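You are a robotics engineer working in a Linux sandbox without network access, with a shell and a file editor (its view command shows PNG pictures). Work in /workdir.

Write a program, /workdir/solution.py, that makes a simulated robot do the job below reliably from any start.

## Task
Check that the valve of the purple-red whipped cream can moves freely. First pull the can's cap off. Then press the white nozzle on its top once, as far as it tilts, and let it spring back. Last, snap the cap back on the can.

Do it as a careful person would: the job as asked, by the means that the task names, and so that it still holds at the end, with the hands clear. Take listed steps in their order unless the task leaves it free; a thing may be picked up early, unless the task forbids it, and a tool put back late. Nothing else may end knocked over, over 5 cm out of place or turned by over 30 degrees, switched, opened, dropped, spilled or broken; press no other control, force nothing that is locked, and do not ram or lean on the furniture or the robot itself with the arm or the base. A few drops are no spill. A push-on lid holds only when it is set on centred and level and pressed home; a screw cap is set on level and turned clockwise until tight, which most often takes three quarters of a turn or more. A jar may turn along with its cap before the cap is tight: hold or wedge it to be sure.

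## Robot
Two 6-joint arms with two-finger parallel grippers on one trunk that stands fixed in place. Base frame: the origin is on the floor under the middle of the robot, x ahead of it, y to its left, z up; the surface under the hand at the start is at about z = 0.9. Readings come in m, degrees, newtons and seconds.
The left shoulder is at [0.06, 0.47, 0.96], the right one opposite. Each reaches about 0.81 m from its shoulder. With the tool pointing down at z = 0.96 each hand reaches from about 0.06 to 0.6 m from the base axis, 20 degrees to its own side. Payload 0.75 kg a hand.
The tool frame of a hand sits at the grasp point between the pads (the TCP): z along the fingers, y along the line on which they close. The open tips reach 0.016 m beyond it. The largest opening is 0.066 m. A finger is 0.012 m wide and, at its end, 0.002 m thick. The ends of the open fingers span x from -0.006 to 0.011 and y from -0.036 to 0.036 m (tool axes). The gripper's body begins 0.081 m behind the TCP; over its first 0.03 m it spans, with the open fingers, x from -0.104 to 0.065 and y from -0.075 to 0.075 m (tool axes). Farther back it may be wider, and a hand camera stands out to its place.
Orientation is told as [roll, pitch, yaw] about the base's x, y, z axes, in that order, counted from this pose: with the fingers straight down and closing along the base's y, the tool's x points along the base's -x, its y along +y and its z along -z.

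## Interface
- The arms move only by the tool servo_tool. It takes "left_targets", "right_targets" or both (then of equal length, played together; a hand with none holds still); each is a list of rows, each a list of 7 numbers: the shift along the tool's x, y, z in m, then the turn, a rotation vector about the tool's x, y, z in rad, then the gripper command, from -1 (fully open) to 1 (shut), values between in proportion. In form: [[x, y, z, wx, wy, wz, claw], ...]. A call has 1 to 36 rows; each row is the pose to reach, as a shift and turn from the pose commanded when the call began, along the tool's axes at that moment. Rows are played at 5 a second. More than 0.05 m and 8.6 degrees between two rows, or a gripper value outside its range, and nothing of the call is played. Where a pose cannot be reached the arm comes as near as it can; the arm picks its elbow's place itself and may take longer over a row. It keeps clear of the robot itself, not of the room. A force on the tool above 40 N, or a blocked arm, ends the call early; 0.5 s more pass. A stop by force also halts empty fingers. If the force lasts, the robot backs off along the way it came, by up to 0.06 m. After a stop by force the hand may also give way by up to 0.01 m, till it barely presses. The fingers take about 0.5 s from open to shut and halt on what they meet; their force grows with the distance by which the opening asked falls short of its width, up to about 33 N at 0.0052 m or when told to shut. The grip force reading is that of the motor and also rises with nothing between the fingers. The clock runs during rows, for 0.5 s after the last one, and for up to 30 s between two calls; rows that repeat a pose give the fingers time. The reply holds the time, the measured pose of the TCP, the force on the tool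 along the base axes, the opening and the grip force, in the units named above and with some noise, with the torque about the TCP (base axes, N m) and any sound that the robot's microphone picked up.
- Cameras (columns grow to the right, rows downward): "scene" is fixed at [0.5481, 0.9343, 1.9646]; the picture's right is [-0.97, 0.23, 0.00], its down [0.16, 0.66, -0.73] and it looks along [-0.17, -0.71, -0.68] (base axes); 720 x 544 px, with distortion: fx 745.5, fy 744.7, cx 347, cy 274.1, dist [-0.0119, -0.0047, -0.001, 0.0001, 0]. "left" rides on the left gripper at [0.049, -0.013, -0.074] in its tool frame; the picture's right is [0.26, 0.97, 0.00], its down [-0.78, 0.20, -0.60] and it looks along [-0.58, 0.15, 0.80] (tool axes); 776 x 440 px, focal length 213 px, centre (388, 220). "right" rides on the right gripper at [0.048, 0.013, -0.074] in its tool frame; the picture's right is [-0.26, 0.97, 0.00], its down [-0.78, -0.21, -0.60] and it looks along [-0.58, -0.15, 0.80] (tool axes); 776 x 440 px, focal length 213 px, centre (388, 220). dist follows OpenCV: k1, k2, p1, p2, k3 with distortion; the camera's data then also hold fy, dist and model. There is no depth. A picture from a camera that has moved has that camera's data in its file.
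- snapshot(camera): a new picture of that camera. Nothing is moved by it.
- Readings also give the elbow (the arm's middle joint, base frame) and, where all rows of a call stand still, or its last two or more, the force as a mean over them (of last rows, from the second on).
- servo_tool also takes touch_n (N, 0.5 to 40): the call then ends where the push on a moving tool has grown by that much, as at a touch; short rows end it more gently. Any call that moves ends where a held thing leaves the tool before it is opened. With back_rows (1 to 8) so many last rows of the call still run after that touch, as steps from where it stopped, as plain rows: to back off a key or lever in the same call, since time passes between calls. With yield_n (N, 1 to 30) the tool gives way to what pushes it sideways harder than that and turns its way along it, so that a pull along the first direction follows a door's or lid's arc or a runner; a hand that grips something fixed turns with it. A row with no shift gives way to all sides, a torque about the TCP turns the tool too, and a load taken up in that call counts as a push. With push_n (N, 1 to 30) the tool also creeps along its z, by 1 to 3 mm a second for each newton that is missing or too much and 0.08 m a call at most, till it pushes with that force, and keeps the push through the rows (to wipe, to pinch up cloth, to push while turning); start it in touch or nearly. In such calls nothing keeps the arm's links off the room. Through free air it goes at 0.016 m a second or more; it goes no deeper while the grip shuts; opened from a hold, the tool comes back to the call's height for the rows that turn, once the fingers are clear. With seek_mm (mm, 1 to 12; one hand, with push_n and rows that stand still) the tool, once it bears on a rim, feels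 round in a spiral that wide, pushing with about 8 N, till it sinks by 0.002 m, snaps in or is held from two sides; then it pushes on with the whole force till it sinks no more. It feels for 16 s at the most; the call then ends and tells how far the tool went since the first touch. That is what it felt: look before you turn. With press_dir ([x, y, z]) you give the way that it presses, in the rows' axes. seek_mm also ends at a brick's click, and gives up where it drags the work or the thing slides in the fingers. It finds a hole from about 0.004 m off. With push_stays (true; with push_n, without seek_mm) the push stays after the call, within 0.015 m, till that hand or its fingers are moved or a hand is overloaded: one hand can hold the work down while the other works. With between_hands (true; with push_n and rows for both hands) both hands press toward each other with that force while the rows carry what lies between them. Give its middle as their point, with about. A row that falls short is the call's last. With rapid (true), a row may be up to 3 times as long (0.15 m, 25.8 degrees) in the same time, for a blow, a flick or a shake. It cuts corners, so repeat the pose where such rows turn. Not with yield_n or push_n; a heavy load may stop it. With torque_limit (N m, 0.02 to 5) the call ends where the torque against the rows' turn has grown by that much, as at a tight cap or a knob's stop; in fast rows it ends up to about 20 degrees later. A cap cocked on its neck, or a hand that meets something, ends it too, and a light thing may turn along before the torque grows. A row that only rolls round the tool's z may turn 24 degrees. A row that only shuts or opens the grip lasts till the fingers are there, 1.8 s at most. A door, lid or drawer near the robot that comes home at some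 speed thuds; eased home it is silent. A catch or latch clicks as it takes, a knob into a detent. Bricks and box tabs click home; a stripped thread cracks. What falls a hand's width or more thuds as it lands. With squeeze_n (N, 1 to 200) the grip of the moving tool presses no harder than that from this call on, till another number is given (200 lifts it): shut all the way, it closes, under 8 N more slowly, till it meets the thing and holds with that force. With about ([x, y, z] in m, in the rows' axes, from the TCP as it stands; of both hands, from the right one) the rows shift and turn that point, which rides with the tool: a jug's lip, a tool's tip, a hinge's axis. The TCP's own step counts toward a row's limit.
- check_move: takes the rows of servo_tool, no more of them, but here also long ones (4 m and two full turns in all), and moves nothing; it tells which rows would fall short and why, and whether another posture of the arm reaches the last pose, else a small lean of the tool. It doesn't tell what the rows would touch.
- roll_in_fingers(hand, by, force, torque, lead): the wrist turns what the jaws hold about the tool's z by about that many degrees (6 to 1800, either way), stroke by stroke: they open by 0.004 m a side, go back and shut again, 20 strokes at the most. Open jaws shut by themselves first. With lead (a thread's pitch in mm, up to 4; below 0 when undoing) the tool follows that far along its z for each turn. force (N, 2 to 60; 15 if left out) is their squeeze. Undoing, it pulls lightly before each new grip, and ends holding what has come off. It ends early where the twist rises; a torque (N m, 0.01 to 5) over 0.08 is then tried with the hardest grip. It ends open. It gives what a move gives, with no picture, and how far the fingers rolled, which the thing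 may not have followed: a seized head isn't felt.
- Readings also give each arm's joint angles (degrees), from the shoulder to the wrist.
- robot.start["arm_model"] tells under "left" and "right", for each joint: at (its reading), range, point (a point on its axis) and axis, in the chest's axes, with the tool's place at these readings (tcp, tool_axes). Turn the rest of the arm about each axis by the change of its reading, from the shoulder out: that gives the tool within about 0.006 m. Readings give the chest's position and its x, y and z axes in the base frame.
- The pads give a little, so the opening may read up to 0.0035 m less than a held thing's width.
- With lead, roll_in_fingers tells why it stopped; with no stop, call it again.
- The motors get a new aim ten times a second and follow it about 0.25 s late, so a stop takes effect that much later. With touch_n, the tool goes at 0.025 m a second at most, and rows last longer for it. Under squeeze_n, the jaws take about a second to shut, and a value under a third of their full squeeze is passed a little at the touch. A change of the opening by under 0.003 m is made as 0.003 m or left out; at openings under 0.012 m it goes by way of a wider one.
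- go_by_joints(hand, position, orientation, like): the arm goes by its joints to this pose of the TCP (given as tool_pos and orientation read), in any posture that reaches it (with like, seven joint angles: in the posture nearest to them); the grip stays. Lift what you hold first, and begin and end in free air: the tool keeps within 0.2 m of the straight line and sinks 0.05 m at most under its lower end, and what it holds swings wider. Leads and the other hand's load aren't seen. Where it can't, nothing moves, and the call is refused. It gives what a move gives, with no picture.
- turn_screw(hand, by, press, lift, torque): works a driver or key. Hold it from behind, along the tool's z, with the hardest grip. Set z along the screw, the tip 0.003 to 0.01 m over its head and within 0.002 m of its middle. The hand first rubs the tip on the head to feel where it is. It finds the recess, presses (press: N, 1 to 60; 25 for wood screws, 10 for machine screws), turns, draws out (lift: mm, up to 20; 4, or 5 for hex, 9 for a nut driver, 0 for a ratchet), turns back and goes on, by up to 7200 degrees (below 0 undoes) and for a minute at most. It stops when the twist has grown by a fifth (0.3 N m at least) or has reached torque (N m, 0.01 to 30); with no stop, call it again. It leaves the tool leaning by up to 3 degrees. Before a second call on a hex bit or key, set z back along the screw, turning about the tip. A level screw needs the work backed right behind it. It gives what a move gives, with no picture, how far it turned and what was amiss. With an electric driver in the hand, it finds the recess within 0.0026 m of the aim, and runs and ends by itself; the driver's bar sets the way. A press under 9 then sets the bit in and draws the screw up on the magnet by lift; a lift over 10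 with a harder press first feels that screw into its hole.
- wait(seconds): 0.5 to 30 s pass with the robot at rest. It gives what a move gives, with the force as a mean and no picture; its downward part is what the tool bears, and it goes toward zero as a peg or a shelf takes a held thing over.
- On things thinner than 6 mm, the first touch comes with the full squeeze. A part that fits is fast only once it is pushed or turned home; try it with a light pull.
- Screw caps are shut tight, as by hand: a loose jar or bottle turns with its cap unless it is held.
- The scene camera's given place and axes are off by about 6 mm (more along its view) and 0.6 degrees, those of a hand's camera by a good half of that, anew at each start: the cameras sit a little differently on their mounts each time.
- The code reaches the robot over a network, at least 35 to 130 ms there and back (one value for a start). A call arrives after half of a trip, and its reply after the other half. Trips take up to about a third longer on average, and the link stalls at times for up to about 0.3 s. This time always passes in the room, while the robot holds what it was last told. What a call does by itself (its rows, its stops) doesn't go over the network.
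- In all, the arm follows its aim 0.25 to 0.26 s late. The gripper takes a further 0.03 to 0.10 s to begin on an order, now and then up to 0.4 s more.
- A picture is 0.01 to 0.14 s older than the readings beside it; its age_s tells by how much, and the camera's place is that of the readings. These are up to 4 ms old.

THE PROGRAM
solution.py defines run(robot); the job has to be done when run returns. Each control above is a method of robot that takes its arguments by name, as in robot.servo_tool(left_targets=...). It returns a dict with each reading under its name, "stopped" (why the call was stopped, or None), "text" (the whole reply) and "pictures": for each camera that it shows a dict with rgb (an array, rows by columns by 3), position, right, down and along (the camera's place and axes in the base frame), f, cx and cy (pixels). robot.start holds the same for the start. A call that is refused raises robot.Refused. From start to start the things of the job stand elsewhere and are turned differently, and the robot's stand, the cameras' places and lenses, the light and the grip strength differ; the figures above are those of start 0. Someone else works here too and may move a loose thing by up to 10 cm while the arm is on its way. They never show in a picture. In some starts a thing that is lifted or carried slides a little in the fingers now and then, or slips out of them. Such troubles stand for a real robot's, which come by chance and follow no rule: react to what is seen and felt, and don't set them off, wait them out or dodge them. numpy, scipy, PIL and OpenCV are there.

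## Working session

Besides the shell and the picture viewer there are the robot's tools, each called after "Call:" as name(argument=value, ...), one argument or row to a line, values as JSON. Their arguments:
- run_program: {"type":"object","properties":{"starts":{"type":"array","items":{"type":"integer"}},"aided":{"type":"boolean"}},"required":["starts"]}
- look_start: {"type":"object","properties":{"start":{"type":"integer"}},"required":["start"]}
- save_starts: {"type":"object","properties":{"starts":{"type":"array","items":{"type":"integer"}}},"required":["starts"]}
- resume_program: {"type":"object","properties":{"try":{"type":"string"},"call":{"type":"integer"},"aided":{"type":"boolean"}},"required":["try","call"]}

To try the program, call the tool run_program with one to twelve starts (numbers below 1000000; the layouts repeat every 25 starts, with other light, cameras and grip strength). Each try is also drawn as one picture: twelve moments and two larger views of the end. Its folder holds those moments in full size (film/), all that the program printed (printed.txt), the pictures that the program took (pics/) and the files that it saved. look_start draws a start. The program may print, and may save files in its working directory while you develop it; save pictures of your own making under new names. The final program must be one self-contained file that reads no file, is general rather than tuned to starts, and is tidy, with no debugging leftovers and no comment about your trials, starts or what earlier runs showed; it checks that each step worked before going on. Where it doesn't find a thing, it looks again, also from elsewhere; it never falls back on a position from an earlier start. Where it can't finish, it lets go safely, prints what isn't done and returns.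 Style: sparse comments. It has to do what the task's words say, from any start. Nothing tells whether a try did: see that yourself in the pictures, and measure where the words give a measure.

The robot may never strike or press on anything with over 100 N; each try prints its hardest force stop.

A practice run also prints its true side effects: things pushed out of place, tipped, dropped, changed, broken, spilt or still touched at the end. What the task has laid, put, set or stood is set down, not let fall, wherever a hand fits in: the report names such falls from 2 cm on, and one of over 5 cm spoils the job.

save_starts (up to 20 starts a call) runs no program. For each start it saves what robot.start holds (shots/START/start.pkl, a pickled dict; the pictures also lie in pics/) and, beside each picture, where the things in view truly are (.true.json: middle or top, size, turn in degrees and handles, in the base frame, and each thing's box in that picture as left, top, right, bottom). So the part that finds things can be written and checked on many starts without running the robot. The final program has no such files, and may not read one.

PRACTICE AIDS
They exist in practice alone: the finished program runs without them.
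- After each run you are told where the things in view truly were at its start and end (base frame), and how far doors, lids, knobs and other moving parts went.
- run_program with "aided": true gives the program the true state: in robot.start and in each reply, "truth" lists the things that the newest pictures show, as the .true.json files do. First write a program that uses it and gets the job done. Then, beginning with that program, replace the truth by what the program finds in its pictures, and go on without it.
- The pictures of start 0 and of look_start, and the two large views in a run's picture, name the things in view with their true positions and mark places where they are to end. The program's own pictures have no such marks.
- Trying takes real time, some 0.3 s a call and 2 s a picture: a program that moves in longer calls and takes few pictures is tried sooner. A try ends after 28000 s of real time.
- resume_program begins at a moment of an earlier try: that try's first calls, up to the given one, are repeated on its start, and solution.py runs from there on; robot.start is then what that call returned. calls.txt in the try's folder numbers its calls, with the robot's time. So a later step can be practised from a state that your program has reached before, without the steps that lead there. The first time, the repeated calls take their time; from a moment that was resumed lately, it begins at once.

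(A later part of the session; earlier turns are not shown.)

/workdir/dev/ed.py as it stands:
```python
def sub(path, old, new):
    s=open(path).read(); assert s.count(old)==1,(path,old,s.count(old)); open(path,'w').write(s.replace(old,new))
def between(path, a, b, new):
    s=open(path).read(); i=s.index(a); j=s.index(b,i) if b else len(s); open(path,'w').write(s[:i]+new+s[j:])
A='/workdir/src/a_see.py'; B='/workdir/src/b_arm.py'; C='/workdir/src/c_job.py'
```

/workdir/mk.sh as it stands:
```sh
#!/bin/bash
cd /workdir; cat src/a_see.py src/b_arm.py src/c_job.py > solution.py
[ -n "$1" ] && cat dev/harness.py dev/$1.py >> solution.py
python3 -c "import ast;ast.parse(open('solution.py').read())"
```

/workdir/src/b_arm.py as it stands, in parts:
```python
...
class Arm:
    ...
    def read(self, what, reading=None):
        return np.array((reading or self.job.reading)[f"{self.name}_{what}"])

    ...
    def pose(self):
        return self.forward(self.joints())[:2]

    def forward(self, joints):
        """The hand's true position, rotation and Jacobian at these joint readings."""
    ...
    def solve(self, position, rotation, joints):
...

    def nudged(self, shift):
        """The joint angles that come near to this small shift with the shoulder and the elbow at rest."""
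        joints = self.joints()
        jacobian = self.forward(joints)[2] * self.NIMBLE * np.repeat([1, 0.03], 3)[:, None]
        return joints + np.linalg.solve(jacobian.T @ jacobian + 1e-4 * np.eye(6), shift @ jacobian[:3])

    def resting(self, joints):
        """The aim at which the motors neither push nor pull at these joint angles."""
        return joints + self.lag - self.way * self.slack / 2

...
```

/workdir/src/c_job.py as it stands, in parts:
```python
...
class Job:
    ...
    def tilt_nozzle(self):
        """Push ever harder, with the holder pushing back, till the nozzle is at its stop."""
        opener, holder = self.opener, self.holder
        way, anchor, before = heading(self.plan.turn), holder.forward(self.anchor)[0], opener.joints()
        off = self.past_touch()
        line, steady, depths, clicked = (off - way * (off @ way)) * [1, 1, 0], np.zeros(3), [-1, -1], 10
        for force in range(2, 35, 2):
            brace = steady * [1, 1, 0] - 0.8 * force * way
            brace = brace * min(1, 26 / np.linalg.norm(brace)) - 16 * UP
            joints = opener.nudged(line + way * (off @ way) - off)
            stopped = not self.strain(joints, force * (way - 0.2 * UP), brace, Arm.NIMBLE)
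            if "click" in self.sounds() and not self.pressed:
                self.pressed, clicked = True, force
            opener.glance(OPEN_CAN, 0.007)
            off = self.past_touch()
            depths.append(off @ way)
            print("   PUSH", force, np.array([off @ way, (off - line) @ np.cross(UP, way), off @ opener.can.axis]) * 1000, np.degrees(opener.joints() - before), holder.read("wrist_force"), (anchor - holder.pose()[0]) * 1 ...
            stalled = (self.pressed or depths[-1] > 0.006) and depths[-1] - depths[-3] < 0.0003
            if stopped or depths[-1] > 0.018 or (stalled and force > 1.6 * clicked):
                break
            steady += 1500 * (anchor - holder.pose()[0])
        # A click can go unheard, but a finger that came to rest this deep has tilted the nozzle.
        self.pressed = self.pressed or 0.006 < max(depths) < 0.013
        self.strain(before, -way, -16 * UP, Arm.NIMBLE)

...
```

```bash
cd /workdir && cat src/a_see.py && cat dev/harness.py dev/x3.py dev/x1.py && cat dev/pr.sh
```

```text
"""Pull the cap off the whipped cream can, tilt its nozzle once, and snap the cap back on."""
import re
from collections import namedtuple
from itertools import permutations, product

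import cv2
import numpy as np
from scipy.ndimage import map_coordinates
from scipy.optimize import least_squares
from scipy.spatial.transform import Rotation

UP = np.array([0.0, 0.0, 1.0])
HAND_DOWN = np.diag([-1.0, 1.0, -1.0])
COUNTER = 0.9
SEAT = 0.1645
FINGERTIP = np.array([0.0035, 0, 0.016])
PAD = np.array([0.002, 0, 0.007])

# Profiles as (radius, height), with heights counted from where the cap's rim sits.
BODY = np.array([(32.5, -160), (32.5, -34.5), (31.6, -26.5), (30.1, -19.5), (27.1, -12.5), (24.4, -8)]) / 1000
CAP = np.array([(17.2, 0), (15.1, 36), (14.1, 40.2), (12.8, 42), (6, 42.5), (0.5, 42.7)]) / 1000
# The pale labels, in degrees round the can from the side that the nozzle is pressed toward.
LABELS = ((105, 169), (211, 331))

Place = namedtuple("Place", "seat axis")
Shape = namedtuple("Shape", "probes edges")


class Trouble(Exception):
    pass


class Stopped(Trouble):
    pass


class Dropped(Trouble):
    pass


def unit(v):
    return v / np.linalg.norm(v, axis=-1, keepdims=True)


def wrap(degrees):
    return (degrees + 180) % 360 - 180


def heading(degrees):
    angle = np.radians(degrees)
    return np.stack([np.cos(angle), np.sin(angle), 0 * angle], -1)


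def bearing(v):
    return np.degrees(np.arctan2(v[1], v[0]))


def swing(a, b):
    """The shortest rotation that takes direction a to direction b."""
    normal = np.cross(a, b)
    sine = np.linalg.norm(normal)
    return Rotation.from_rotvec(normal * np.arctan2(sine, a @ b) / max(sine, 1e-9)).as_matrix()


def pointing(azimuth, dip, roll=0.0):
    upright = Rotation.from_euler("yz", [dip - 90, azimuth], degrees=True).as_matrix()
    return upright @ HAND_DOWN @ Rotation.from_euler("z", roll, degrees=True).as_matrix()


class View:
    def __init__(self, picture):
        u, _, v = np.linalg.svd(np.array([picture[key] for key in ("right", "down", "along")], float))
        self.axes, self.eye = u @ v, np.array(picture["position"])
        self.focal = np.array([picture["f"], picture.get("fy", picture["f"])])
        self.centre = np.array([picture["cx"], picture["cy"]])
        self.dist = np.array(picture.get("dist", np.zeros(5)), float)
        self.rgb = np.asarray(picture["rgb"]).astype(np.float32)
        self.size = np.array(self.rgb.shape[1::-1])
        r, g, b = cv2.split(cv2.GaussianBlur(self.rgb, (0, 0), 0.8))
        hue = (b - g) / (np.abs(r - g) + 6)
        strength = np.clip(((r - g) / (r + g + 12) - 0.04) / 0.18, 0, 1)
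        self.red = strength * np.clip(hue / 0.16 + 1, 0, 1) * (hue < 0.9)

    def project(self, points):
        local = (points - self.eye) @ self.axes.T
        xy = local[..., :2] / np.maximum(local[..., 2:], 1e-3)
        if self.dist.any():
            k1, k2, p1, p2, k3 = self.dist
            xy = np.clip(xy, -1.5, 1.5)
            rr = (xy * xy).sum(-1, keepdims=True)
            xy = xy * (1 + rr * (k1 + rr * (k2 + rr * k3)) + 2 * xy @ [[p2], [p1]]) + rr * [p2, p1]
        return xy * self.focal + self.centre

    def inside(self, pixels):
        return ((pixels > 4) & (pixels < self.size - 4)).all(-1)

    def across(self, points, tangents, normals):
        """Pixels of points on an edge, and the outward direction across the edge there."""
        pixels = self.project(points)
        out = unit(self.project(points + 1e-4 * unit(tangents)) - pixels + 1e-9)[:, ::-1] * [1, -1]
        facing = ((self.project(points + 1e-4 * normals) - pixels) * out).sum(1)
        return pixels, out * np.where(facing < 0, -1, 1)[:, None]


def sample(image, pixels):
    if image.ndim == 3:
        return np.stack([sample(image[..., i], pixels) for i in range(3)], -1)
    return map_coordinates(image, [pixels[..., 1] - 0.5, pixels[..., 0] - 0.5], order=1, mode="nearest")


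def lattice(span, step):
    span, step = np.broadcast_to(span, 3), np.broadcast_to(step, 3)
    ticks = [np.arange(-(s // d), s // d + 1) * d for s, d in zip(span, step)]
    return np.stack(np.meshgrid(*ticks), -1).reshape(-1, 3)


def finger_edges(opening):
    """Points, tangents and outward normals of the fingers' outline, in tool axes."""
    edges = []
    for side in (1, -1):
        for start, along, normal, length, count in (
            ((-0.005, 0, 0), (-0.38, 0.11 * side, -1), (-1, 0, 0), 0.04, 12),
            ((0.005, 0.0003 * side, 0), (0.19, 0.44 * side, -1), (0, side, 0), 0.034, 12),
            ((-0.006, 0, 0), (1, 0, 0), (0, 0, 1), 0.009, 4),
        ):
            tip = FINGERTIP + [0, side * opening / 2, 0] + start
            edges += [(tip + d * np.array(along), along, normal) for d in np.linspace(0.003, length, count)]
    return np.array(edges, float).transpose(1, 0, 2)


def mount_error(shots):
    """How far a hand camera sits from its given place, in its own axes, by the outline of the fingers."""
    best = np.zeros(3)
    for span, step, blur in ((0.0121, 0.001, 1.8), (0.00101, 0.00025, 0.7)):
        shifts = best + lattice(np.array([1, 1, 2]) * span, np.array([1, 1, 2]) * step)
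        score = -0.05 * ((shifts / [0.01, 0.01, 0.02]) ** 2).sum(1)
        for view, position, rotation, opening in shots:
            points, tangents, normals = finger_edges(opening) @ rotation.T
            out = view.across(points + position, tangents, normals)[1] * blur
            grey = cv2.GaussianBlur(np.sqrt(view.rgb.mean(2)), (0, 0), blur / 2)
            pixels = view.project(points + position - (shifts @ view.axes)[:, None])
            rise = sample(grey, pixels + out) - sample(grey, pixels - out)
            score += np.sqrt(np.maximum(rise, -0.4 * rise)).mean(1)
        best = shifts[np.argmax(score)]
    return best


def stations(profile, count):
    """Radius, height and outward normal at points spread along a profile."""
    at = (np.arange(count) + 0.5) / count * (len(profile) - 1)
    i = at.astype(int)
    along = profile[i + 1] - profile[i]
    return np.c_[profile[i] + along * (at - i)[:, None], unit(along)[:, ::-1] * [1, -1]]


def facing(eye, place):
    """The eye's distance from the axis and height along it, and the directions toward it and to the side."""
    height = (eye - place.seat) @ place.axis
    toward = eye - place.seat - np.multiply.outer(height, place.axis)
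    return np.linalg.norm(toward, axis=-1), height, unit(toward), np.cross(place.axis, unit(toward))


def flanks(eye, place, profile, count):
    distance, height, toward, side = facing(eye, place)
    r, z, nr, nz = np.tile(stations(profile, count), (2, 1)).T
    angle = np.arccos(np.clip((nr * r + nz * (z - height)) / (nr * distance), -1, 1)) * np.repeat([1, -1], count)
    out = np.outer(np.cos(angle), toward) + np.outer(np.sin(angle), side)
    points = place.seat + out * r[:, None] + np.outer(z, place.axis)
    normals = out * nr[:, None] + np.outer(nz, place.axis)
    return points, np.cross(normals, points - eye), normals


def hoop(eye, place, ring, sign, count):
    toward, side = facing(eye, place)[2:]
    angle = np.radians(np.linspace(-60, 60, count))
    out = np.outer(np.cos(angle), toward) + np.outer(np.sin(angle), side)
    points = place.seat + out * ring[0] + place.axis * ring[1]
    return points, np.cross(place.axis, out), np.tile(sign * place.axis, (count, 1))


def crown(eye, place, profile, count):
    toward, side = facing(eye, place)[2:]
    sight = unit(place.seat + place.axis * profile[-1, 1] - eye)
    angle = np.radians(np.linspace(-60, 60, count))
    normals = np.outer(np.cos(angle), np.cross(side, sight)) + np.outer(np.sin(angle), side)
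    r, z = stations(profile, 24)[:, :2].T
    for _ in range(2):
        out = unit(normals - np.outer(normals @ place.axis, place.axis) - 1e-6 * toward)
        rays = place.seat + out[:, None] * r[:, None] + np.outer(z, place.axis) - eye
        rays = rays[np.arange(count), np.argmax((rays * normals[:, None]).sum(2) / (rays @ sight), 1)]
        normals = unit(normals - unit(rays) * (normals * unit(rays)).sum(1)[:, None])
    return eye + rays, np.cross(normals, rays), normals


def body_edges(eye, place):
    return [flanks(eye, place, BODY[:2], 30), flanks(eye, place, BODY[1:], 20), hoop(eye, place, BODY[-1], 1, 30)]


def cap_edges(eye, place):
    return [flanks(eye, place, CAP[:2], 20), crown(eye, place, CAP[1:], 14), hoop(eye, place, CAP[0], -1, 20)]


def can_edges(eye, place):
    return body_edges(eye, place) + cap_edges(eye, place)


def edge_offsets(view, pixels, out, reach):
    """How far outward of each pixel the red ends, and how clear that edge is."""
    steps = np.arange(-reach - 3, reach + 3.1, 0.5)
    line = pixels[:, None] + out[:, None] * steps[:, None]
    colour = sum(sample(view.rgb, line + a * (out[:, ::-1] * [1, -1])[:, None]) for a in (-1, 0, 1)) / 3
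    red = sample(view.red, line)
    jump = np.linalg.norm(colour[:, 7:-5] + colour[:, 8:-4] - colour[:, 5:-7] - colour[:, 4:-8], axis=2) / 2
    drop = np.maximum(red[:, :-12], red[:, 3:-9]) - np.maximum(red[:, 12:], red[:, 10:-2])
    steps = steps[6:-6]
    score = np.sqrt(jump) * np.clip(drop + (0.5 if reach < 5 else 0.2), 0, 1) * (1 - 0.4 * (steps / reach) ** 2)
    rows = np.arange(len(pixels))[:, None]
    peak = np.clip(np.argmax(score, 1), 1, len(steps) - 2)
    for _ in range(3):
        peak = np.clip(peak + np.argmax(jump[rows, peak[:, None] + [-1, 0, 1]], 1) - 1, 1, len(steps) - 2)
    a, b, c = jump[rows, peak[:, None] + [-1, 0, 1]].T
    offsets = steps[peak] + 0.25 * np.clip((c - a) / np.maximum(2 * b - a - c, 1e-3), -1, 1)
    found = (score.max(1) > 1) & (b > 8) & (b >= a) & (b >= c) & view.inside(pixels + out * offsets[:, None])
    return offsets, found * np.sqrt(np.minimum(b / 50, 1))


def fit(view, edges, guess, lean):
    """The place whose outline best matches the picture, and the share of that outline that is matched."""
    place = guess
    prior = np.diag(1 / np.array([0.02, 0.02, 0.02, lean, lean]) ** 2)
    for reach in (10, 6, 4, 3, 3):
        points, tangents, normals = (np.vstack(part) for part in zip(*edges(view.eye, place)))
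        pixels, out = view.across(points, tangents, normals)
        offsets, found = edge_offsets(view, pixels, out, reach)
        hinges = np.array(facing(view.eye, place)[2:])
        moves = [*np.eye(3), *(np.cross(hinge, points - place.seat) for hinge in hinges)]
        slopes = np.stack([((view.project(points + 1e-5 * m) - pixels) * out).sum(1) / 1e-5 for m in moves], 1)
        back = np.r_[guess.seat - place.seat, hinges @ np.cross(place.axis, guess.axis)]
        change = np.zeros(5)
        for width in np.geomspace(reach, max(reach / 5, 0.5), 6):
            weighted = slopes.T * found / (1 + ((offsets - slopes @ change) / width) ** 2) ** 2
            change = np.linalg.solve(weighted @ slopes + prior, weighted @ offsets + prior @ back)
        place = Place(place.seat + change[:3], unit(place.axis + np.cross(change[3:] @ hinges, place.axis)))
    matched = found / (1 + (offsets - slopes @ change) ** 4)
    return place, matched.sum() / max(view.inside(pixels).sum(), len(pixels) / 3)


def patch(profile, count, weight, angles=(-55, -25, 0, 25, 55), margin=0.0):
    """Probes (toward the eye, sideways, up, weight) at these angles round a profile."""
    r, z = stations(profile, count)[:, :2].T + [[margin], [0]]
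    share = np.full(count, weight / count / len(angles))
    return np.vstack([np.c_[r * x, r * y, z, share] for x, y, _ in heading(np.array(angles))])


def border(profile, count, weight):
    return np.vstack([patch(profile, count, weight * share, (-77, 77), margin)
                      for margin, share in ((-0.0025, 1), (0.0025, -0.5), (0.007, -0.5))])


SHOULDER = np.vstack([(BODY[0, 0], -0.058), BODY[2:-1]])
BODY_PROBES = np.vstack([patch(SHOULDER, 6, 0.4), border(SHOULDER, 6, 0.35), border(BODY[:2], 8, 0.25),
                         patch(np.array([BODY[-1], CAP[0]]), 1, -0.2)])
CAP_PROBES = np.vstack([patch(CAP[:2], 5, 0.5), border(CAP[:3], 6, 0.5), patch(CAP[-3:] + [0, 0.006], 2, -0.2)])
CAPPED_CAN = Shape(np.vstack([BODY_PROBES * [1, 1, 1, 0.65], CAP_PROBES * [1, 1, 1, 0.35]]), can_edges)
OPEN_CAN = Shape(BODY_PROBES, body_edges)
LONE_CAP = Shape(CAP_PROBES, cap_edges)


def search(view, probes, guess, span, leans=(0,)):
    """The place within span of the guess where the picture's red best fills the probes, and its score."""
    red = np.pad(cv2.GaussianBlur(view.red, (0, 0), 1.0), 1)
    core = probes[probes[:, 3] > 0, 2][:5]
    found = []

    def redness(points):
        pixels = np.clip(view.project(points) + 1, 0, view.size + 1).astype(int)
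        return red[pixels[..., 1], pixels[..., 0]]

    for lean in leans:
        seat, reach = guess.seat, np.array(span)
        axis = unit(guess.axis + np.radians(lean) * facing(view.eye, guess)[3])
        for step in (0.006, 0.003, 0.0015):
            seats = seat + lattice(reach, step)
            likely = sum(redness(seats + axis * z) for z in core) + 0.05 * np.cos(np.arange(len(seats)))
            seats = seats[np.argsort(-likely)[:6000]]
            toward, side = facing(view.eye, Place(seats, axis))[2:]
            frames = np.stack([toward, side, np.broadcast_to(axis, side.shape)], 1)
            score = redness(seats[:, None] + probes[:, :3] @ frames) @ probes[:, 3]
            score -= 0.02 * (((seats - guess.seat) / np.maximum(span, 0.02)) ** 2).sum(1)
            seat, reach = seats[np.argmax(score)], np.minimum(reach, 2.01 * step)
        found.append((Place(seat, axis), score.max()))
    return max(found, key=lambda pair: pair[1])


def locate(view, shape, guess, span, leans=(0,), lean=0.015):
    """Where a shape stands near the guess, or None."""
    rough, score = search(view, shape.probes, guess, span, leans)
    # Glossy flanks look pale, so the red alone makes the can seem farther away than it is.
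    starts = [Place(rough.seat + (view.eye - rough.seat) * nearer, rough.axis) for nearer in (0, 0.05, 0.1)]
    place, match = max((fit(view, shape.edges, start, lean) for start in [*starts, guess]), key=lambda pair: pair[1])
    return place if match > (0.35 if score > 0.4 else 0.6) else None


def label_turn(sightings):
    """The bearing of the side that the nozzle is to be pressed toward, read from the labels."""
    angles = np.arange(0, 360, 3.0)
    pale = np.zeros(len(angles))
    for view, place in sightings:
        out = heading(angles) @ swing(UP, place.axis).T
        points = place.seat + out * BODY[0, 0] + np.linspace(-0.118, -0.064, 10)[:, None, None] * place.axis
        pixels = view.project(points)
        seen = view.inside(pixels) * np.clip(out @ facing(view.eye, place)[2] - 0.35, 0, 0.3)
        red = sample(view.red, pixels)
        pale += (seen * ((1 - red) * np.clip(sample(view.rgb[..., 1], pixels) / 40 - 1, 0, 1) - red)).sum(0)
    label = sum((angles > low) & (angles < high) for low, high in LABELS) * 2 - 1
    score = np.array([pale @ np.roll(label, i) for i in range(len(angles))])
    weights = np.exp(score - score.max())
    best = angles[np.argmax(score)]
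    return bearing((weights * (np.abs(wrap(angles - best)) < 30)) @ heading(angles))


# ---------------------------------------------------------------- development harness
import pickle, os, sys, time, traceback
np.set_printoptions(precision=1, suppress=True, linewidth=220)
LOCS = []; SPY = []
class Spy:
    def __init__(s, robot, replay=None):
        s.r = robot; s.Refused = robot.Refused; s.n = 0; s.h = 'left'; s.truth = {}; s.old = []; s.log = []
        s.start = robot.start
        if replay == 'auto':
            replay = None
            for name, n in [l.split() for l in open('/workdir/dev/replay.txt')] if robot.start['clock'] > 0 else []:
                o = pickle.load(open(f'/workdir/runs/{name}/spy.pkl', 'rb'))[int(n)]
                if np.allclose(o['left_tool_pos'] + o['right_tool_pos'], list(robot.start['left_tool_pos']) + list(robot.start['right_tool_pos']), atol=3e-4): replay = name, int(n)
            assert replay or robot.start['clock'] == 0
        if replay:
            old = pickle.load(open(f'/workdir/runs/{replay[0]}/spy.pkl', 'rb'))
            s.start = old[0]; s.old = old[1:replay[1] + 1]
        s.log.append(s.start); s.note(s.start); s.last = s.start
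    def note(s, o):
        for t in o.get('truth', []) or []: s.truth[t['name']] = t
    def tline(s):
        T = s.truth; out = ''
        for n in ('whipped cream can', 'can cap'):
            if n in T: out += f" {n[-3:]}={(np.array(T[n]['centre']) * 1000).round().astype(int)}/{T[n].get('tilt')}/{T[n].get('yaw')}"
        if 'cream nozzle' in T: out += f" noz={T['cream nozzle']['now']},{T.get('valve stem', {}).get('now')}"
        return out
    def __getattr__(s, name):
        def call(**k):
            o = s.old.pop(0) if s.old else getattr(s.r, name)(**k)
            s.n += 1; s.log.append(o); s.note(o)
            who = '/'.join(f.name for f in traceback.extract_stack()[:-1] if f.name not in ('call', 'play', 'ease', 'strain', 'follow', 'move1', 'go', 'run', '<module>', 'picture', 'view'))
            who = '/'.join(who.split('/')[-2:])
            if name != 'snapshot':
                s.last = o
                h = s.h = k.get('hand') or ([x[:-8] for x in k if x.endswith('_targets')] or [s.h])[0]
                heard = [l for l in o['text'].split('\n') if l.startswith('heard')]
                print(f"#{s.n} {who} {h[0]} t={o['clock']} p={np.array(o[h + '_tool_pos']) * 1000} F={np.array(o[h + '_wrist_force']).round().astype(int)} op={o[h + '_opening'] * 1000:.1f}{s.tline()} {heard or ''} {o['stopped'] or ''} {' '.join(l for l in o['text'].splitlines() if 'out of reach' in l)}")
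            else: print(f"#{s.n} {who} snap {k['camera']}")
            return o
        return call
    def dump(s):
        pickle.dump(s.log, open('spy.pkl', 'wb')); pickle.dump(LOCS, open('locs.pkl', 'wb'))
def spy_on():
    g = globals(); fit0, search0, plan0, mount0, move0, loc0 = fit, search, make_plan, mount_error, Arm.move, locate; Q = []
    def fit1(*a, **k):
        o = fit0(*a, **k); Q.append(o[1]); return o
    def search1(*a, **k):
        o = search0(*a, **k); Q.append(o[1]); return o
    def loc1(view, shape, guess, *a, **k):
        Q.clear(); p = loc0(view, shape, guess, *a, **k)
        LOCS.append((SPY[0].n, (view.eye, view.axes), shape.edges.__name__, tuple(guess), a, k, p and tuple(p)))
        print(f'     loc {shape.edges.__name__[:-6]}', (np.array(Q) * 100).round().astype(int), p and f'seat={p.seat * 1000} lean={np.degrees(p.axis[:2])} moved={(p.seat - guess.seat) * 1000}'); return p
    def plan1(arms, seat, turn, *a):
        p = plan0(arms, seat, turn, *a); print(f'     PLAN turn={turn:.0f} holder={p.holder.name} cost={p.cost:.1f} side={p.side} shift={p.shift is not None and p.shift * 1000} askew={wrap(p.turn - p.press.azimuth - p.side * FINGER_BACK):.0f}', *(np.array(s) for s in (p.take, p.hold, p.pull, p.press))); return p
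    def mount1(shots):
        m = mount0(shots); print('     mount', m * 1000); return m
    def move1(s, p, R, *a, **k):
        move0(s, p, R, *a, **k); pm, Rm = s.pose()
        print(f'     move miss={(pm - p) * 1000} {np.degrees(Rotation.from_matrix(Rm @ R.T).magnitude()):.1f}deg q={np.degrees(s.joints()).round().astype(int)}')
    cal0 = Arm.calibrate
    def cal1(s):
        cal0(s); print(f'     zero {s.name[0]}', np.degrees(s.zero), f'seat={s.can.seat * 1000} lean={np.degrees(s.can.axis[:2])} drift={s.drift * 1000:.1f}')
    Arm.calibrate = cal1
    g.update(locate=loc1, fit=fit1, search=search1, make_plan=plan1, mount_error=mount1); Arm.move = move1
def dev_run(robot, body, replay=None):
    out = sys.stdout; sys.stdout = open('log.txt', 'w'); spy = Spy(robot, replay); SPY[:] = [spy]; spy_on()
    try: body(spy)
    except Exception: traceback.print_exc(file=sys.stdout)
    spy.dump(); sys.stdout.close(); sys.stdout = out
def body(robot):
    job = Job(robot); job.uncap(); job.press_nozzle()
def run(robot): dev_run(robot, body, 'auto')
body = run
def run(robot): dev_run(robot, body)
#!/bin/bash
grep "PLAN" /workdir/runs/$1/log.txt | cut -c1-200 | sed 's/\[ */[/g; s/  */ /g'
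grep "tilt_nozzle [lr] t\|PUSH" /workdir/runs/$1/log.txt | sed 's/\[ */[/g; s/  */ /g; s/[a-z_]*.tilt_nozzle//; s/ t=[0-9.]* p=[^]]*\]//; s/op=[0-9.]*//; s/can=\[[^]]*\]//; s/cap=[^]]*\][^ ]*//; s/\. / /g; s/\.\]/]/g' | paste -d' ' - - | cut -c1-${2:-170}
```

```bash
cd /workdir && printf '028_start28 51\n028_start29 47\n028_start35 47\n028_start26 45\n028_start33 43\n' > dev/replay.txt && ./mk.sh x3 && ls runs | tail -15 && for s in "28 51" "29 47" "35 47"; do set -- $s; grep -n "^#\($(($2-1))\|$2\|$(($2+1))\) " runs/028_start$1/log.txt | cut -c1-120; sed -n "$(($2-1)),$(($2+1))p" runs/028_start$1/calls.txt | cut -c1-100; done
```

```text
027_start21
027_start7
028_start25
028_start26
028_start27
028_start28
028_start29
028_start30
028_start31
028_start32
028_start33
028_start34
028_start35
028_start36
rp
88:#50 press_nozzle/move l t=57.6 p=[ 579.6    5.2 1119.7] F=[ 0  1 -7] op=34.9   
89:#51 press_nozzle/move l t=59.0 p=[ 579.3    4.8 1108.4] F=[ 3 -1  2] op=34.9   
91:#52 press_nozzle/tilt_nozzle l t=60.3 p=[ 576.2    2.5 1115. ] F=[-1  2 -3] op=34.9   
50 57.6 s servo_tool
51 59.0 s servo_tool
52 60.3 s servo_tool
82:#46 press_nozzle/move l t=55.1 p=[ 386.4   -9.5 1103.2] F=[  7 -22   5] op=35.0   
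83:#47 press_nozzle/move l t=56.3 p=[ 386.9   -9.1 1103.2] F=[  6 -19   3] op=35.0   
85:#48 press_nozzle/tilt_nozzle l t=57.5 p=[ 389.    -6.8 1103. ] F=[ 2 -6 -2] op=35.0   
46 55.1 s servo_tool
47 56.3 s servo_tool
48 57.5 s servo_tool
81:#46 press_nozzle/move r t=54.8 p=[ 361.    -9.8 1107.5] F=[ 7 20  5] op=33.3   
82:#47 press_nozzle/move r t=56.0 p=[ 361.7   -9.2 1109. ] F=[ -6 -16  -6] op=33.3   
84:#48 press_nozzle/tilt_nozzle r t=57.2 p=[ 364.2  -10.6 1109.6] F=[-2 -5 -3] op=33.3   
46 54.8 s servo_tool
47 56.0 s servo_tool
48 57.2 s servo_tool
```

Call:
resume_program(
  try="028_start29",
  call=47,
  aided=true,
)

```text
start 29: the program ran to its end; ended at 82 s after 25 calls; force stops 0; side effects: cream can is still touched; cream can/cap is still touched; picture: runs/029_start29/film.png
truly, at the start (base frame, m): whipped cream can middle [0.392, 0.021, 0.984], turned 73.0 degrees; can cap middle [0.392, 0.021, 1.088], turned 73.0 degrees
truly, at the end (base frame, m): whipped cream can middle [0.393, 0.023, 0.985], turned 73.0 degrees; cream nozzle middle [0.394, 0.026, 1.084], turned to 0.0 degrees (shut 0.0, open 14.0); can cap middle [0.386, -0.011, 1.116], turned 117.0 degrees; valve stem middle [0.394, 0.025, 1.068], turned to 0.0 degrees (shut -14.0, open 14.0); banana slice middle [0.685, -0.048, 0.937], turned 74.0 degrees; banana slice middle [0.697, -0.019, 0.934], turned -38.0 degrees; banana slice middle [0.717, 0.002, 0.931], turned -120.0 degrees; banana slice middle [0.716, -0.046, 0.931], turned 46.0 degrees; banana slice middle [0.716, -0.076, 0.939], turned -150.0 degrees; banana slice middle [0.751, 0.041, 0.936], turned 159.0 degrees; embossed plate middle [0.752, -0.024, 0.929], turned -78.0 degrees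; glass of banana pudding middle [0.765, 0.123, 0.98], turned -92.0 degrees; banana slice middle [0.776, 0.016, 0.932], turned 74.0 degrees; banana slice middle [0.78, 0.046, 0.94], turned -10.0 degrees; wooden cutting board middle [0.784, 0.001, 0.91], turned -92.0 degrees
truly, parts that move: cream nozzle turns from 0 (shut) to 14 (open) degrees: 1.6 at the start, 0 to 14 on the way, 0 at the end; valve stem turns from -14 (shut) to 14 (open) degrees: 0.3 at the start, -1 to 0.3 on the way, 0 at the end
```

Call:
resume_program(
  try="028_start28",
  call=51,
  aided=true,
)

```text
start 28: the program ran to its end; ended at 87 s after 27 calls; force stops 0; side effects: cream can is still touched; cream can/cap is still touched; picture: runs/030_start28/film.png
truly, at the start (base frame, m): whipped cream can middle [0.55, -0.02, 0.984], turned -132.0 degrees; can cap middle [0.55, -0.02, 1.088], turned -132.0 degrees
truly, at the end (base frame, m): whipped cream can middle [0.55, -0.019, 0.984], turned -132.0 degrees; cream nozzle middle [0.55, -0.018, 1.083], turned to -0.0 degrees (shut 0.0, open 14.0); can cap middle [0.583, -0.004, 1.119], turned -148.0 degrees; valve stem middle [0.55, -0.018, 1.068], turned to 0.0 degrees (shut -14.0, open 14.0); banana slice middle [0.885, -0.048, 0.937], turned 74.0 degrees; banana slice middle [0.897, -0.019, 0.934], turned -38.0 degrees; banana slice middle [0.917, 0.002, 0.931], turned -120.0 degrees; banana slice middle [0.916, -0.076, 0.939], turned -150.0 degrees; banana slice middle [0.916, -0.046, 0.931], turned 46.0 degrees; banana slice middle [0.951, 0.041, 0.936], turned 159.0 degrees; banana slice middle [0.947, -0.071, 0.932], turned 129.0 degrees; embossed plate middle [0.952, -0.024, 0.929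], turned -78.0 degrees; banana slice middle [0.968, -0.018, 0.939], turned 99.0 degrees; glass of banana pudding middle [0.965, 0.123, 0.98], turned -92.0 degrees; banana slice middle [0.978, -0.016, 0.94], turned -81.0 degrees; banana slice middle [0.978, -0.048, 0.946], turned -93.0 degrees
truly, parts that move: cream nozzle turns from 0 (shut) to 14 (open) degrees: 1.7 at the start, -0 to 11.8 on the way, -0 at the end; valve stem turns from -14 (shut) to 14 (open) degrees: -0.4 at the start, -0.4 to 3.2 on the way, 0 at the end
```

Call:
resume_program(
  try="028_start35",
  call=47,
  aided=true,
)

```text
start 35: the program ran to its end; ended at 85 s after 29 calls; force stops 0; side effects: cream can is still touched; cream can/cap is still touched; picture: runs/031_start35/film.png
truly, at the start (base frame, m): whipped cream can middle [0.376, -0.042, 0.984], turned -54.0 degrees; can cap middle [0.376, -0.042, 1.088], turned -54.0 degrees; measuring jug middle [0.325, 0.64, 0.972], turned -80.0 degrees; kitchen scale tare button middle [0.448, 0.549, 0.919], slid to -0.0 (shut 0.0, open 0.002); kitchen scale middle [0.53, 0.61, 0.909], turned -86.0 degrees; stemless glass middle [0.62, 0.39, 0.96], turned -92.0 degrees; top utensil unit drawer middle [0.473, 0.48, 0.78], slid to 0.0 (shut 0.0, open 0.475)
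truly, at the end (base frame, m): whipped cream can middle [0.375, -0.043, 0.985], turned -51.0 degrees; cream nozzle middle [0.377, -0.045, 1.084], turned to 0.0 degrees (shut 0.0, open 14.0); can cap middle [0.359, -0.009, 1.112], turned -83.0 degrees; valve stem middle [0.377, -0.045, 1.068], turned to -0.0 degrees (shut -14.0, open 14.0); banana slice middle [0.647, -0.169, 0.934], turned -38.0 degrees; banana slice middle [0.635, -0.198, 0.937], turned 74.0 degrees; banana slice middle [0.667, -0.148, 0.931], turned -120.0 degrees; vanilla wafer middle [0.713, -0.011, 1.009], turned -114.0 degrees; glass of banana pudding middle [0.715, -0.027, 0.98], turned -92.0 degrees; banana slice middle [0.666, -0.196, 0.931], turned 46.0 degrees; banana slice middle [0.701, -0.109, 0.936], turned 159.0 degrees; banana slice middle [0.666, -0.226, 0.939], turned -150.0 degrees; embossed plate middle [0.702, -0.174, 0.929], turned -78.0 degrees; banana slice middle [0.73, -0.104, 0.94], turned -10.0 degrees; banana slice middle [0.726, -0.134, 0.932], turned 74.0 degrees; banana slice middle [0.718, -0.168, 0.939], turned 99.0 degrees
truly, parts that move: kitchen scale tare button slides from 0 (shut) to 2 (open) mm: -0 at the start, -0 to -0 on the way, -0 at the end; top utensil unit drawer slides from 0 (shut) to 475 (open) mm: 0 at the start, 0 to 0 on the way, 0 at the end; cream nozzle turns from 0 (shut) to 14 (open) degrees: 0.4 at the start, 0 to 14 on the way, 0 at the end; valve stem turns from -14 (shut) to 14 (open) degrees: -0.2 at the start, -1.5 to 1.4 on the way, -0 at the end
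```

```bash
cd /workdir && for r in 029_start29 030_start28 031_start35; do echo == $r; dev/pr.sh $r 210; done; echo; dev/pr.sh 028_start28 200
```

```text
== 029_start29
 PLAN turn=75 holder=right cost=3.3 side=1 shift=False askew=16 [0.5 71.8 0. ] [0.5 71.8 0. ] [0.1 -53.1 42. ] [1.3 -21.1 38. ]
#48  l F=[2 -6 0]  /0/73.0    PUSH 2 [0.9 -1.5 0.5] [-0.3 -0.3 0.3 -0.4 0.1 -0.1] [-1.8 -0.5 10.9] [0.2 0.1 0.1]
#50  l F=[3 -11 1]  /0/73.0  noz=3.3,-0.4   PUSH 4 [2.5 -0.9 0.9] [-0.2 -0.3 0.3 -0.6 0.6 -0.4] [1.7 3.8 14.6] [0.1 -0 0.2]
#52  l F=[3 -18 5]  /0/73.0  noz=4.8,-0.2   PUSH 6 [3.3 -0.9 0.9] [-0.3 -0.3 0.3 -0.6 0.8 -0.6] [-0.9 6.2 15.7] [0.1 -0.1 0.1]
#54  l F=[4 -24 6]  /0/73.0  noz=6.6,0.1   PUSH 8 [4.6 -1.5 0.8] [-0.3 -0.3 0.3 -0.6 0.8 -0.7] [0.7 6.6 12 ] [0.1 -0 0.1]
#56  l F=[-1 -12 0]  /0/73.0  noz=9.6,-0.4 ['heard: click']   PUSH 10 [6.2 -0.9 0.9] [-0.4 -0.4 0.3 -0.7 1.3 -1.1] [0.8 11.1 12.2] [0.1 0.1 0.1]
#58  l F=[-1 -15 -1]  /0/73.0  noz=11.4,-1.0   PUSH 12 [7.1 -0.4 0.7] [-0.3 -0.4 0.3 -0.7 1.7 -1.2] [1.2 12.1 12.5] [0.1 -0 0 ]
#60  l F=[3 -33 10]  /0/73.0  noz=11.7,-1.0   PUSH 14 [7.4 -0.6 0.6] [-0.4 -0.4 0.3 -0.6 1.6 -1.6] [5.4 17.7 14.3] [-0.1 -0.2 0.1]
#62  l F=[2 -32 9]  /0/73.0  noz=12.9,-0.6   PUSH 16 [8.3 -0.6 1 ] [-0.5 -0.5 0.3 -0.5 1.7 -1.7] [3.3 15.8 13.8] [-0.1 -0.2 -0 ]
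#64  l F=[-3 -21 2]  /0/73.0  noz=14.0,-0.1   PUSH 18 [8.7 -1.1 0.6] [-0.6 -0.5 0.4 -0.4 1.7 -2.2] [3.9 17.7 13.7] [-0 -0.4 -0 ]
#66  l F=[-4 -22 3]  /1/73.0  noz=14.0,-0.0   PUSH 20 [8.9 -1.2 0.6] [-0.6 -0.6 0.3 -0.3 2.1 -2.6] [3.9 20.4 14.5] [0.2 -0.5 0.1]
#68  l F=[-4 -26 5]  /2/73.0  noz=14.0,-0.4   PUSH 22 [9 -0.7 0.4] [-0.8 -0.6 0.3 -0.4 2.6 -2.6] [7.7 24.5 12.7] [-0.2 -0.4 0.4]
#70  l F=[-5 11 -7]  /2/73.0  noz=0.0,0.0  
== 030_start28
 PLAN turn=-134 holder=right cost=4.8 side=-1 shift=False askew=-2 [0.1 50.7 0. ] [0.1 50.7 0. ] [1.8 -44.5 26. ] [2.7 -52.5 28. ]
#52  l F=[12 -7 3]  /0/-132.0    PUSH 2 [0.8 0.9 0.7] [-0.3 0 -0.2 4.4 -0.3 -3.8] [2.1 1 15.7] [-0.7 0.1 0.3]
#54  l F=[-6 8 -7]  /0/-132.0  noz=4.1,0.8   PUSH 4 [2.3 0.1 1.2] [-0.3 -0 -0.3 5 0.3 -4.7] [3.7 2.8 15.7] [-0.3 -0 0.3]
#56  l F=[11 0 1]  /0/-132.0  noz=4.8,1.0   PUSH 6 [3.2 0.4 1.8] [-0.2 -0.1 -0.2 4.6 0.1 -4.5] [-1.6 -4 14.5] [-0.3 0.1 0.3]
#58  l F=[19 -4 6]  /0/-132.0  noz=7.2,1.7   PUSH 8 [4.6 -0.5 1.7] [0.1 -0.2 -0.3 4 0.3 -5 ] [-3.6 -6.4 15.4] [-0.3 0.1 0.3]
#60  l F=[0 13 -4]  /0/-132.0  noz=8.3,1.9   PUSH 10 [5.3 -0.6 1.7] [0.4 -0.2 -0.6 1.9 0.4 -3.9] [0.1 -4.2 15.7] [-0.3 0.1 0.3]
#62  l F=[2 14 -5]  /0/-132.0  noz=9.6,1.0 ['heard: click']   PUSH 12 [5.9 0.1 1.7] [0.9 -0.3 -0.8 -0.1 0.5 -3 ] [-4.2 -6.9 16 ] [0.1 0.1 0.3]
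#64  l F=[-3 20 -6]  /0/-132.0  noz=11.2,1.3   PUSH 14 [8.1 -0.9 4.4] [1.2 -0.3 -1.5 -1.5 1.3 -2.6] [-3.2 -8.8 16 ] [0.3 0.1 0.3]
#66  l F=[7 15 -2]  /0/-132.0  noz=11.8,1.4   PUSH 16 [8.4 -0.8 4.4] [2.1 -0.4 -2.1 -6.3 1.6 0.3] [-3.1 -7 15.5] [0.4 0.1 0.3]
#68  l F=[9 16 0]  /1/-132.0  noz=11.6,1.4   PUSH 18 [8.7 -0.8 4.5] [3 -0.4 -2.6 -11.2 2 3.3] [-8.8 -11 13.8] [0.5 0.1 0.3]
#70  l F=[-1 26 -5]  /1/-131.0  noz=11.4,1.0   PUSH 20 [11.6 -1.9 8.7] [3.9 -0.4 -3.8 -15 3.4 5.2] [-18 -19.8 12.7] [0.7 -0.1 0.2]
#72  l F=[20 11 7]  /0/-132.0  noz=11.3,3.2   PUSH 22 [12.9 -3.2 10.3] [5.2 -0.4 -4.8 -21.2 4.9 9 ] [-12.5 -14.2 15.9] [0.1 0 0.4]
#74  l F=[-14 16 -8]  /0/-132.0  noz=-0.0,-0.0   PUSH 24 [88.2 -13.6 8.6] [11.4 -0.5 -5.4 -20.9 7.8 9.6] [-8.2 -9 14.3] [-0.7 -0.7 0.7]
#76  l F=[-2 1 0]  /0/-132.0  noz=-0.0,-0.0  
== 031_start35
 PLAN turn=-54 holder=left cost=1.0 side=-1 shift=False askew=-12 [0. -58.6 0. ] [0. -58.6 0. ] [0.1 53.8 42. ] [0.3 37.8 38. ]
#48  r F=[-1 3 1]  /0/-53.0    PUSH 2 [0.7 1.4 1.5] [-0.5 0.2 -0.4 1.4 0.1 -0.9] [2 -5.3 16.1] [0.4 -1.1 0.2]
#50  r F=[-5 -4 -5]  /0/-53.0  noz=2.2,0.5   PUSH 4 [1.4 0.5 1.6] [-0.5 0.1 -0.3 1.3 0.3 -0.9] [3 -3.2 15 ] [0.5 -1.1 0.2]
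#52  r F=[-4 0 -2]  /0/-53.0  noz=3.9,-0.8   PUSH 6 [2.3 1.1 1.6] [-0.7 0.1 -0.4 1.7 0.2 -1.3] [3.7 -2.1 13.1] [0.4 -1.1 0.2]
#54  r F=[-3 14 6]  /0/-53.0  noz=4.8,-1.1   PUSH 8 [2.7 1.5 1.9] [-0.8 0.1 -0.5 2 0.3 -1.3] [3.2 -1 11.9] [0.4 -1 0.2]
#56  r F=[-9 2 -2]  /0/-53.0  noz=6.1,-1.2   PUSH 10 [3.4 1.4 1.5] [-0.9 0.1 -0.4 2.1 0.3 -1.6] [3 0.3 12.7] [0.4 -0.9 0.2]
#58  r F=[-4 14 5]  /0/-53.0  noz=7.2,-1.2   PUSH 12 [4.5 1.6 1.4] [-1 0 -0.4 2.2 0.5 -1.2] [1.2 0.1 11.7] [0.4 -0.7 0.2]
#60  r F=[-10 8 0]  /0/-53.0  noz=8.8,-1.5 ['heard: click']   PUSH 14 [5.1 1.8 1.4] [-1.2 0.1 -0.5 2.3 0.5 -1.4] [4.9 -4.7 12.9] [0.3 -0.6 0.2]
#62  r F=[-6 18 6]  /0/-53.0  noz=10.2,-1.0   PUSH 16 [6 1.7 1.7] [-1.2 0.1 -0.6 2.2 0.9 -1.1] [6.6 -6.2 12.7] [0 -0.5 0.1]
#64  r F=[-13 9 -2]  /0/-53.0  noz=12.1,-0.4   PUSH 18 [7.2 1.3 1.5] [-1.3 0 -0.8 2.5 1.3 -1.1] [9.8 -9.2 13.5] [0.1 -0.3 0.1]
#66  r F=[-12 12 1]  /1/-52.0  noz=13.4,0.1   PUSH 20 [8 1.3 1.2] [-1.5 0 -0.8 2.6 1.6 -1 ] [10.8 -9 13 ] [0.2 -0.1 0.2]
#68  r F=[-13 15 2]  /1/-51.0  noz=13.9,0.4   PUSH 22 [8.3 1.1 1.1] [-1.6 -0.1 -0.8 2.8 1.7 -0.9] [10.2 -10 12.5] [0.1 0 0 ]
#70  r F=[-17 14 1]  /1/-51.0  noz=14.0,1.1   PUSH 24 [8.6 0.6 1.3] [-1.7 -0.1 -0.9 2.8 2.1 -0.9] [10.1 -11.9 14.2] [0.1 0.2 0 ]
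#72  r F=[-18 18 3]  /2/-51.0  noz=13.4,1.4   PUSH 26 [8 0.4 1.4] [-1.7 -0.1 -0.9 2.9 2.1 -1 ] [14.2 -15.2 14.5] [0.1 0.4 0 ]
#74  r F=[4 8 7]  /2/-51.0  noz=0.0,-0.0  

 PLAN turn=-134 holder=right cost=4.8 side=-1 shift=False askew=-2 [0.1 50.7 0. ] [0.1 50.7 0. ] [1.8 -44.5 26. ] [2.7 -52.5 28. ]
#52  l F=[-1 2 -3]    PUSH 2 [0.5 -0.8 1.5] [0 0 0] [2.6 1.3 16 ] [-0.8 0.1 0.5]
#54  l F=[-1 4 1]    PUSH 4 [2.2 0.4 2.1] [0.4 -0.4 -1 ] [3 -0.4 16.6] [-0.6 -0 0.5]
#56  l F=[22 -8 13]    PUSH 6 [2.1 0.3 -1.8] [0.2 -0.2 -2.5] [1.1 -3.2 17 ] [-0.7 0.2 0.6]
#58  l F=[15 0 6]    PUSH 8 [2.5 0.6 -1.8] [0.1 -0.1 -1.3] [-3 -5.9 15 ] [-0.6 0.1 0.5]
#60  l F=[1 12 -4]    PUSH 10 [3.8 0 -1.3] [-0.2 0.2 -0.1] [1.4 -5.2 16.5] [-0.4 0 0.5]
#62  l F=[8 9 -1]  ['heard: click']   PUSH 12 [5.2 0.2 -0.1] [-0.2 0.2 0.9] [-0.2 -7.8 15.9] [-0.4 0.1 0.5]
#64  l F=[2 16 -3]    PUSH 14 [6.4 1 0.3] [-0.3 0.3 1 ] [-3.8 -9.2 16.5] [0.2 0 0.3]
#66  l F=[31 -2 12]    PUSH 16 [6.5 0.9 0.3] [-0.8 0.8 0.7] [-5.3 -9.9 15.6] [0.1 0.3 0.3]
#68  l F=[8 18 -1]    PUSH 18 [7.2 0.4 0.1] [-1.3 1.2 0.5] [-6.8 -12.1 16.7] [0.2 0.3 0.3]
#70  l F=[5 21 -1]    PUSH 20 [7.2 0.7 0.3] [-1.5 1.4 0.5] [-17 -19.9 13.3] [0.4 0.2 0.3]
#72  l F=[14 18 3]    PUSH 22 [6.7 0.4 0.1] [-1.8 1.8 0.3] [-12 -15.4 15.6] [0 0.3 0.4]
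#74  l F=[20 -15 6]   
```

```bash
cd /workdir && python3 - <<'E'
exec(open('/workdir/dev/ed.py').read())
between(B,"    def nudged(self, shift):","    def resting(",'''    def nudged(self, joints, goal):
        """These joint angles, changed to bring the hand near a goal close by with the shoulder and the elbow at rest."""
        position, _, jacobian = self.forward(joints)
        jacobian = jacobian * self.NIMBLE * np.repeat([1, 0.03], 3)[:, None]
        return joints + np.linalg.solve(jacobian.T @ jacobian + 5e-4 * np.eye(6), (goal - position) @ jacobian[:3])

''')
sub(C,"joints = opener.nudged(line + way * (off @ way) - off)","joints = opener.nudged(before, opener.pose()[0] + line + way * (off @ way) - off)")
E
./mk.sh x3; grep -n -A7 "def nudged" src/b_arm.py
```

```text
157:    def nudged(self, joints, goal):
158-        """These joint angles, changed to bring the hand near a goal close by with the shoulder and the elbow at rest."""
159-        position, _, jacobian = self.forward(joints)
160-        jacobian = jacobian * self.NIMBLE * np.repeat([1, 0.03], 3)[:, None]
161-        return joints + np.linalg.solve(jacobian.T @ jacobian + 5e-4 * np.eye(6), (goal - position) @ jacobian[:3])
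162-
163-    def resting(self, joints):
164-        """The aim at which the motors neither push nor pull at these joint angles."""
```

Call:
resume_program(
  try="028_start28",
  call=51,
  aided=true,
)

```text
start 28: the program ran to its end; ended at 87 s after 27 calls; force stops 0; side effects: cream can is still touched; cream can/cap is still touched; picture: runs/032_start28/film.png
truly, at the start (base frame, m): whipped cream can middle [0.55, -0.02, 0.984], turned -132.0 degrees; can cap middle [0.55, -0.02, 1.088], turned -132.0 degrees
truly, at the end (base frame, m): whipped cream can middle [0.55, -0.019, 0.984], turned -132.0 degrees; cream nozzle middle [0.549, -0.019, 1.083], turned to 0.0 degrees (shut 0.0, open 14.0); can cap middle [0.581, -0.004, 1.114], turned -149.0 degrees; valve stem middle [0.549, -0.019, 1.068], turned to -0.0 degrees (shut -14.0, open 14.0); banana slice middle [0.885, -0.048, 0.937], turned 74.0 degrees; banana slice middle [0.897, -0.019, 0.934], turned -38.0 degrees; banana slice middle [0.917, 0.002, 0.931], turned -120.0 degrees; banana slice middle [0.916, -0.076, 0.939], turned -150.0 degrees; banana slice middle [0.916, -0.046, 0.931], turned 46.0 degrees; banana slice middle [0.951, 0.041, 0.936], turned 159.0 degrees; banana slice middle [0.947, -0.071, 0.932], turned 129.0 degrees; embossed plate middle [0.952, -0.024, 0.929], turned -78.0 degrees; banana slice middle [0.968, -0.018, 0.939], turned 99.0 degrees; glass of banana pudding middle [0.965, 0.123, 0.98], turned -92.0 degrees; banana slice middle [0.978, -0.016, 0.94], turned -81.0 degrees; banana slice middle [0.978, -0.048, 0.946], turned -93.0 degrees
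truly, parts that move: cream nozzle turns from 0 (shut) to 14 (open) degrees: 0.1 at the start, 0 to 14 on the way, 0 at the end; valve stem turns from -14 (shut) to 14 (open) degrees: -0 at the start, -1.3 to 0.8 on the way, -0 at the end
```

Call:
resume_program(
  try="028_start29",
  call=47,
  aided=true,
)

```text
start 29: the program ran to its end; ended at 78 s after 21 calls; force stops 0; side effects: cream can is still touched; cream can/cap is still touched; picture: runs/033_start29/film.png
truly, at the start (base frame, m): whipped cream can middle [0.392, 0.021, 0.984], turned 73.0 degrees; can cap middle [0.392, 0.021, 1.088], turned 73.0 degrees
truly, at the end (base frame, m): whipped cream can middle [0.393, 0.022, 0.984], turned 73.0 degrees; cream nozzle middle [0.393, 0.023, 1.084], turned to 0.0 degrees (shut 0.0, open 14.0); can cap middle [0.384, -0.012, 1.112], turned 117.0 degrees; valve stem middle [0.393, 0.023, 1.068], turned to 0.0 degrees (shut -14.0, open 14.0); banana slice middle [0.685, -0.048, 0.937], turned 74.0 degrees; banana slice middle [0.697, -0.019, 0.934], turned -38.0 degrees; banana slice middle [0.717, 0.002, 0.931], turned -120.0 degrees; banana slice middle [0.716, -0.076, 0.939], turned -150.0 degrees; banana slice middle [0.751, 0.041, 0.936], turned 159.0 degrees; embossed plate middle [0.752, -0.024, 0.929], turned -78.0 degrees; glass of banana pudding middle [0.765, 0.123, 0.98], turned -92.0 degrees; banana slice middle [0.776, 0.016, 0.932], turned 74.0 degrees; banana slice middle [0.78, 0.046, 0.94], turned -10.0 degrees; wooden cutting board middle [0.784, 0.001, 0.91], turned -92.0 degrees
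truly, parts that move: cream nozzle turns from 0 (shut) to 14 (open) degrees: -0 at the start, -0 to 14 on the way, 0 at the end; valve stem turns from -14 (shut) to 14 (open) degrees: -0 at the start, -3 to 0.7 on the way, 0 at the end
```

Call:
resume_program(
  try="028_start35",
  call=47,
  aided=true,
)

```text
start 35: the program ran to its end; ended at 84 s after 29 calls; force stops 0; side effects: cream can is still touched; cream can/cap is still touched; picture: runs/034_start35/film.png
truly, at the start (base frame, m): whipped cream can middle [0.376, -0.042, 0.984], turned -54.0 degrees; can cap middle [0.376, -0.042, 1.088], turned -54.0 degrees; measuring jug middle [0.325, 0.64, 0.972], turned -80.0 degrees; kitchen scale tare button middle [0.448, 0.549, 0.919], slid to -0.0 (shut 0.0, open 0.002); kitchen scale middle [0.53, 0.61, 0.909], turned -86.0 degrees; stemless glass middle [0.62, 0.39, 0.96], turned -92.0 degrees; top utensil unit drawer middle [0.473, 0.48, 0.78], slid to 0.0 (shut 0.0, open 0.475)
truly, at the end (base frame, m): whipped cream can middle [0.375, -0.044, 0.985], turned -51.0 degrees; cream nozzle middle [0.377, -0.046, 1.084], turned to 0.0 degrees (shut 0.0, open 14.0); can cap middle [0.359, -0.011, 1.112], turned -83.0 degrees; valve stem middle [0.377, -0.046, 1.068], turned to -0.0 degrees (shut -14.0, open 14.0); banana slice middle [0.647, -0.169, 0.934], turned -38.0 degrees; banana slice middle [0.635, -0.198, 0.937], turned 74.0 degrees; banana slice middle [0.667, -0.148, 0.931], turned -120.0 degrees; vanilla wafer middle [0.713, -0.011, 1.009], turned -114.0 degrees; glass of banana pudding middle [0.715, -0.027, 0.98], turned -92.0 degrees; banana slice middle [0.666, -0.196, 0.931], turned 46.0 degrees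; banana slice middle [0.701, -0.109, 0.936], turned 159.0 degrees; banana slice middle [0.666, -0.226, 0.939], turned -150.0 degrees; embossed plate middle [0.702, -0.174, 0.929], turned -78.0 degrees; banana slice middle [0.73, -0.104, 0.94], turned -10.0 degrees; banana slice middle [0.726, -0.134, 0.932], turned 74.0 degrees; banana slice middle [0.718, -0.168, 0.939], turned 99.0 degrees
truly, parts that move: kitchen scale tare button slides from 0 (shut) to 2 (open) mm: -0 at the start, -0 to -0 on the way, -0 at the end; top utensil unit drawer slides from 0 (shut) to 475 (open) mm: 0 at the start, 0 to 0 on the way, 0 at the end; cream nozzle turns from 0 (shut) to 14 (open) degrees: -0 at the start, -0 to 14 on the way, 0 at the end; valve stem turns from -14 (shut) to 14 (open) degrees: -0 at the start, -1.7 to -0 on the way, -0 at the end
```

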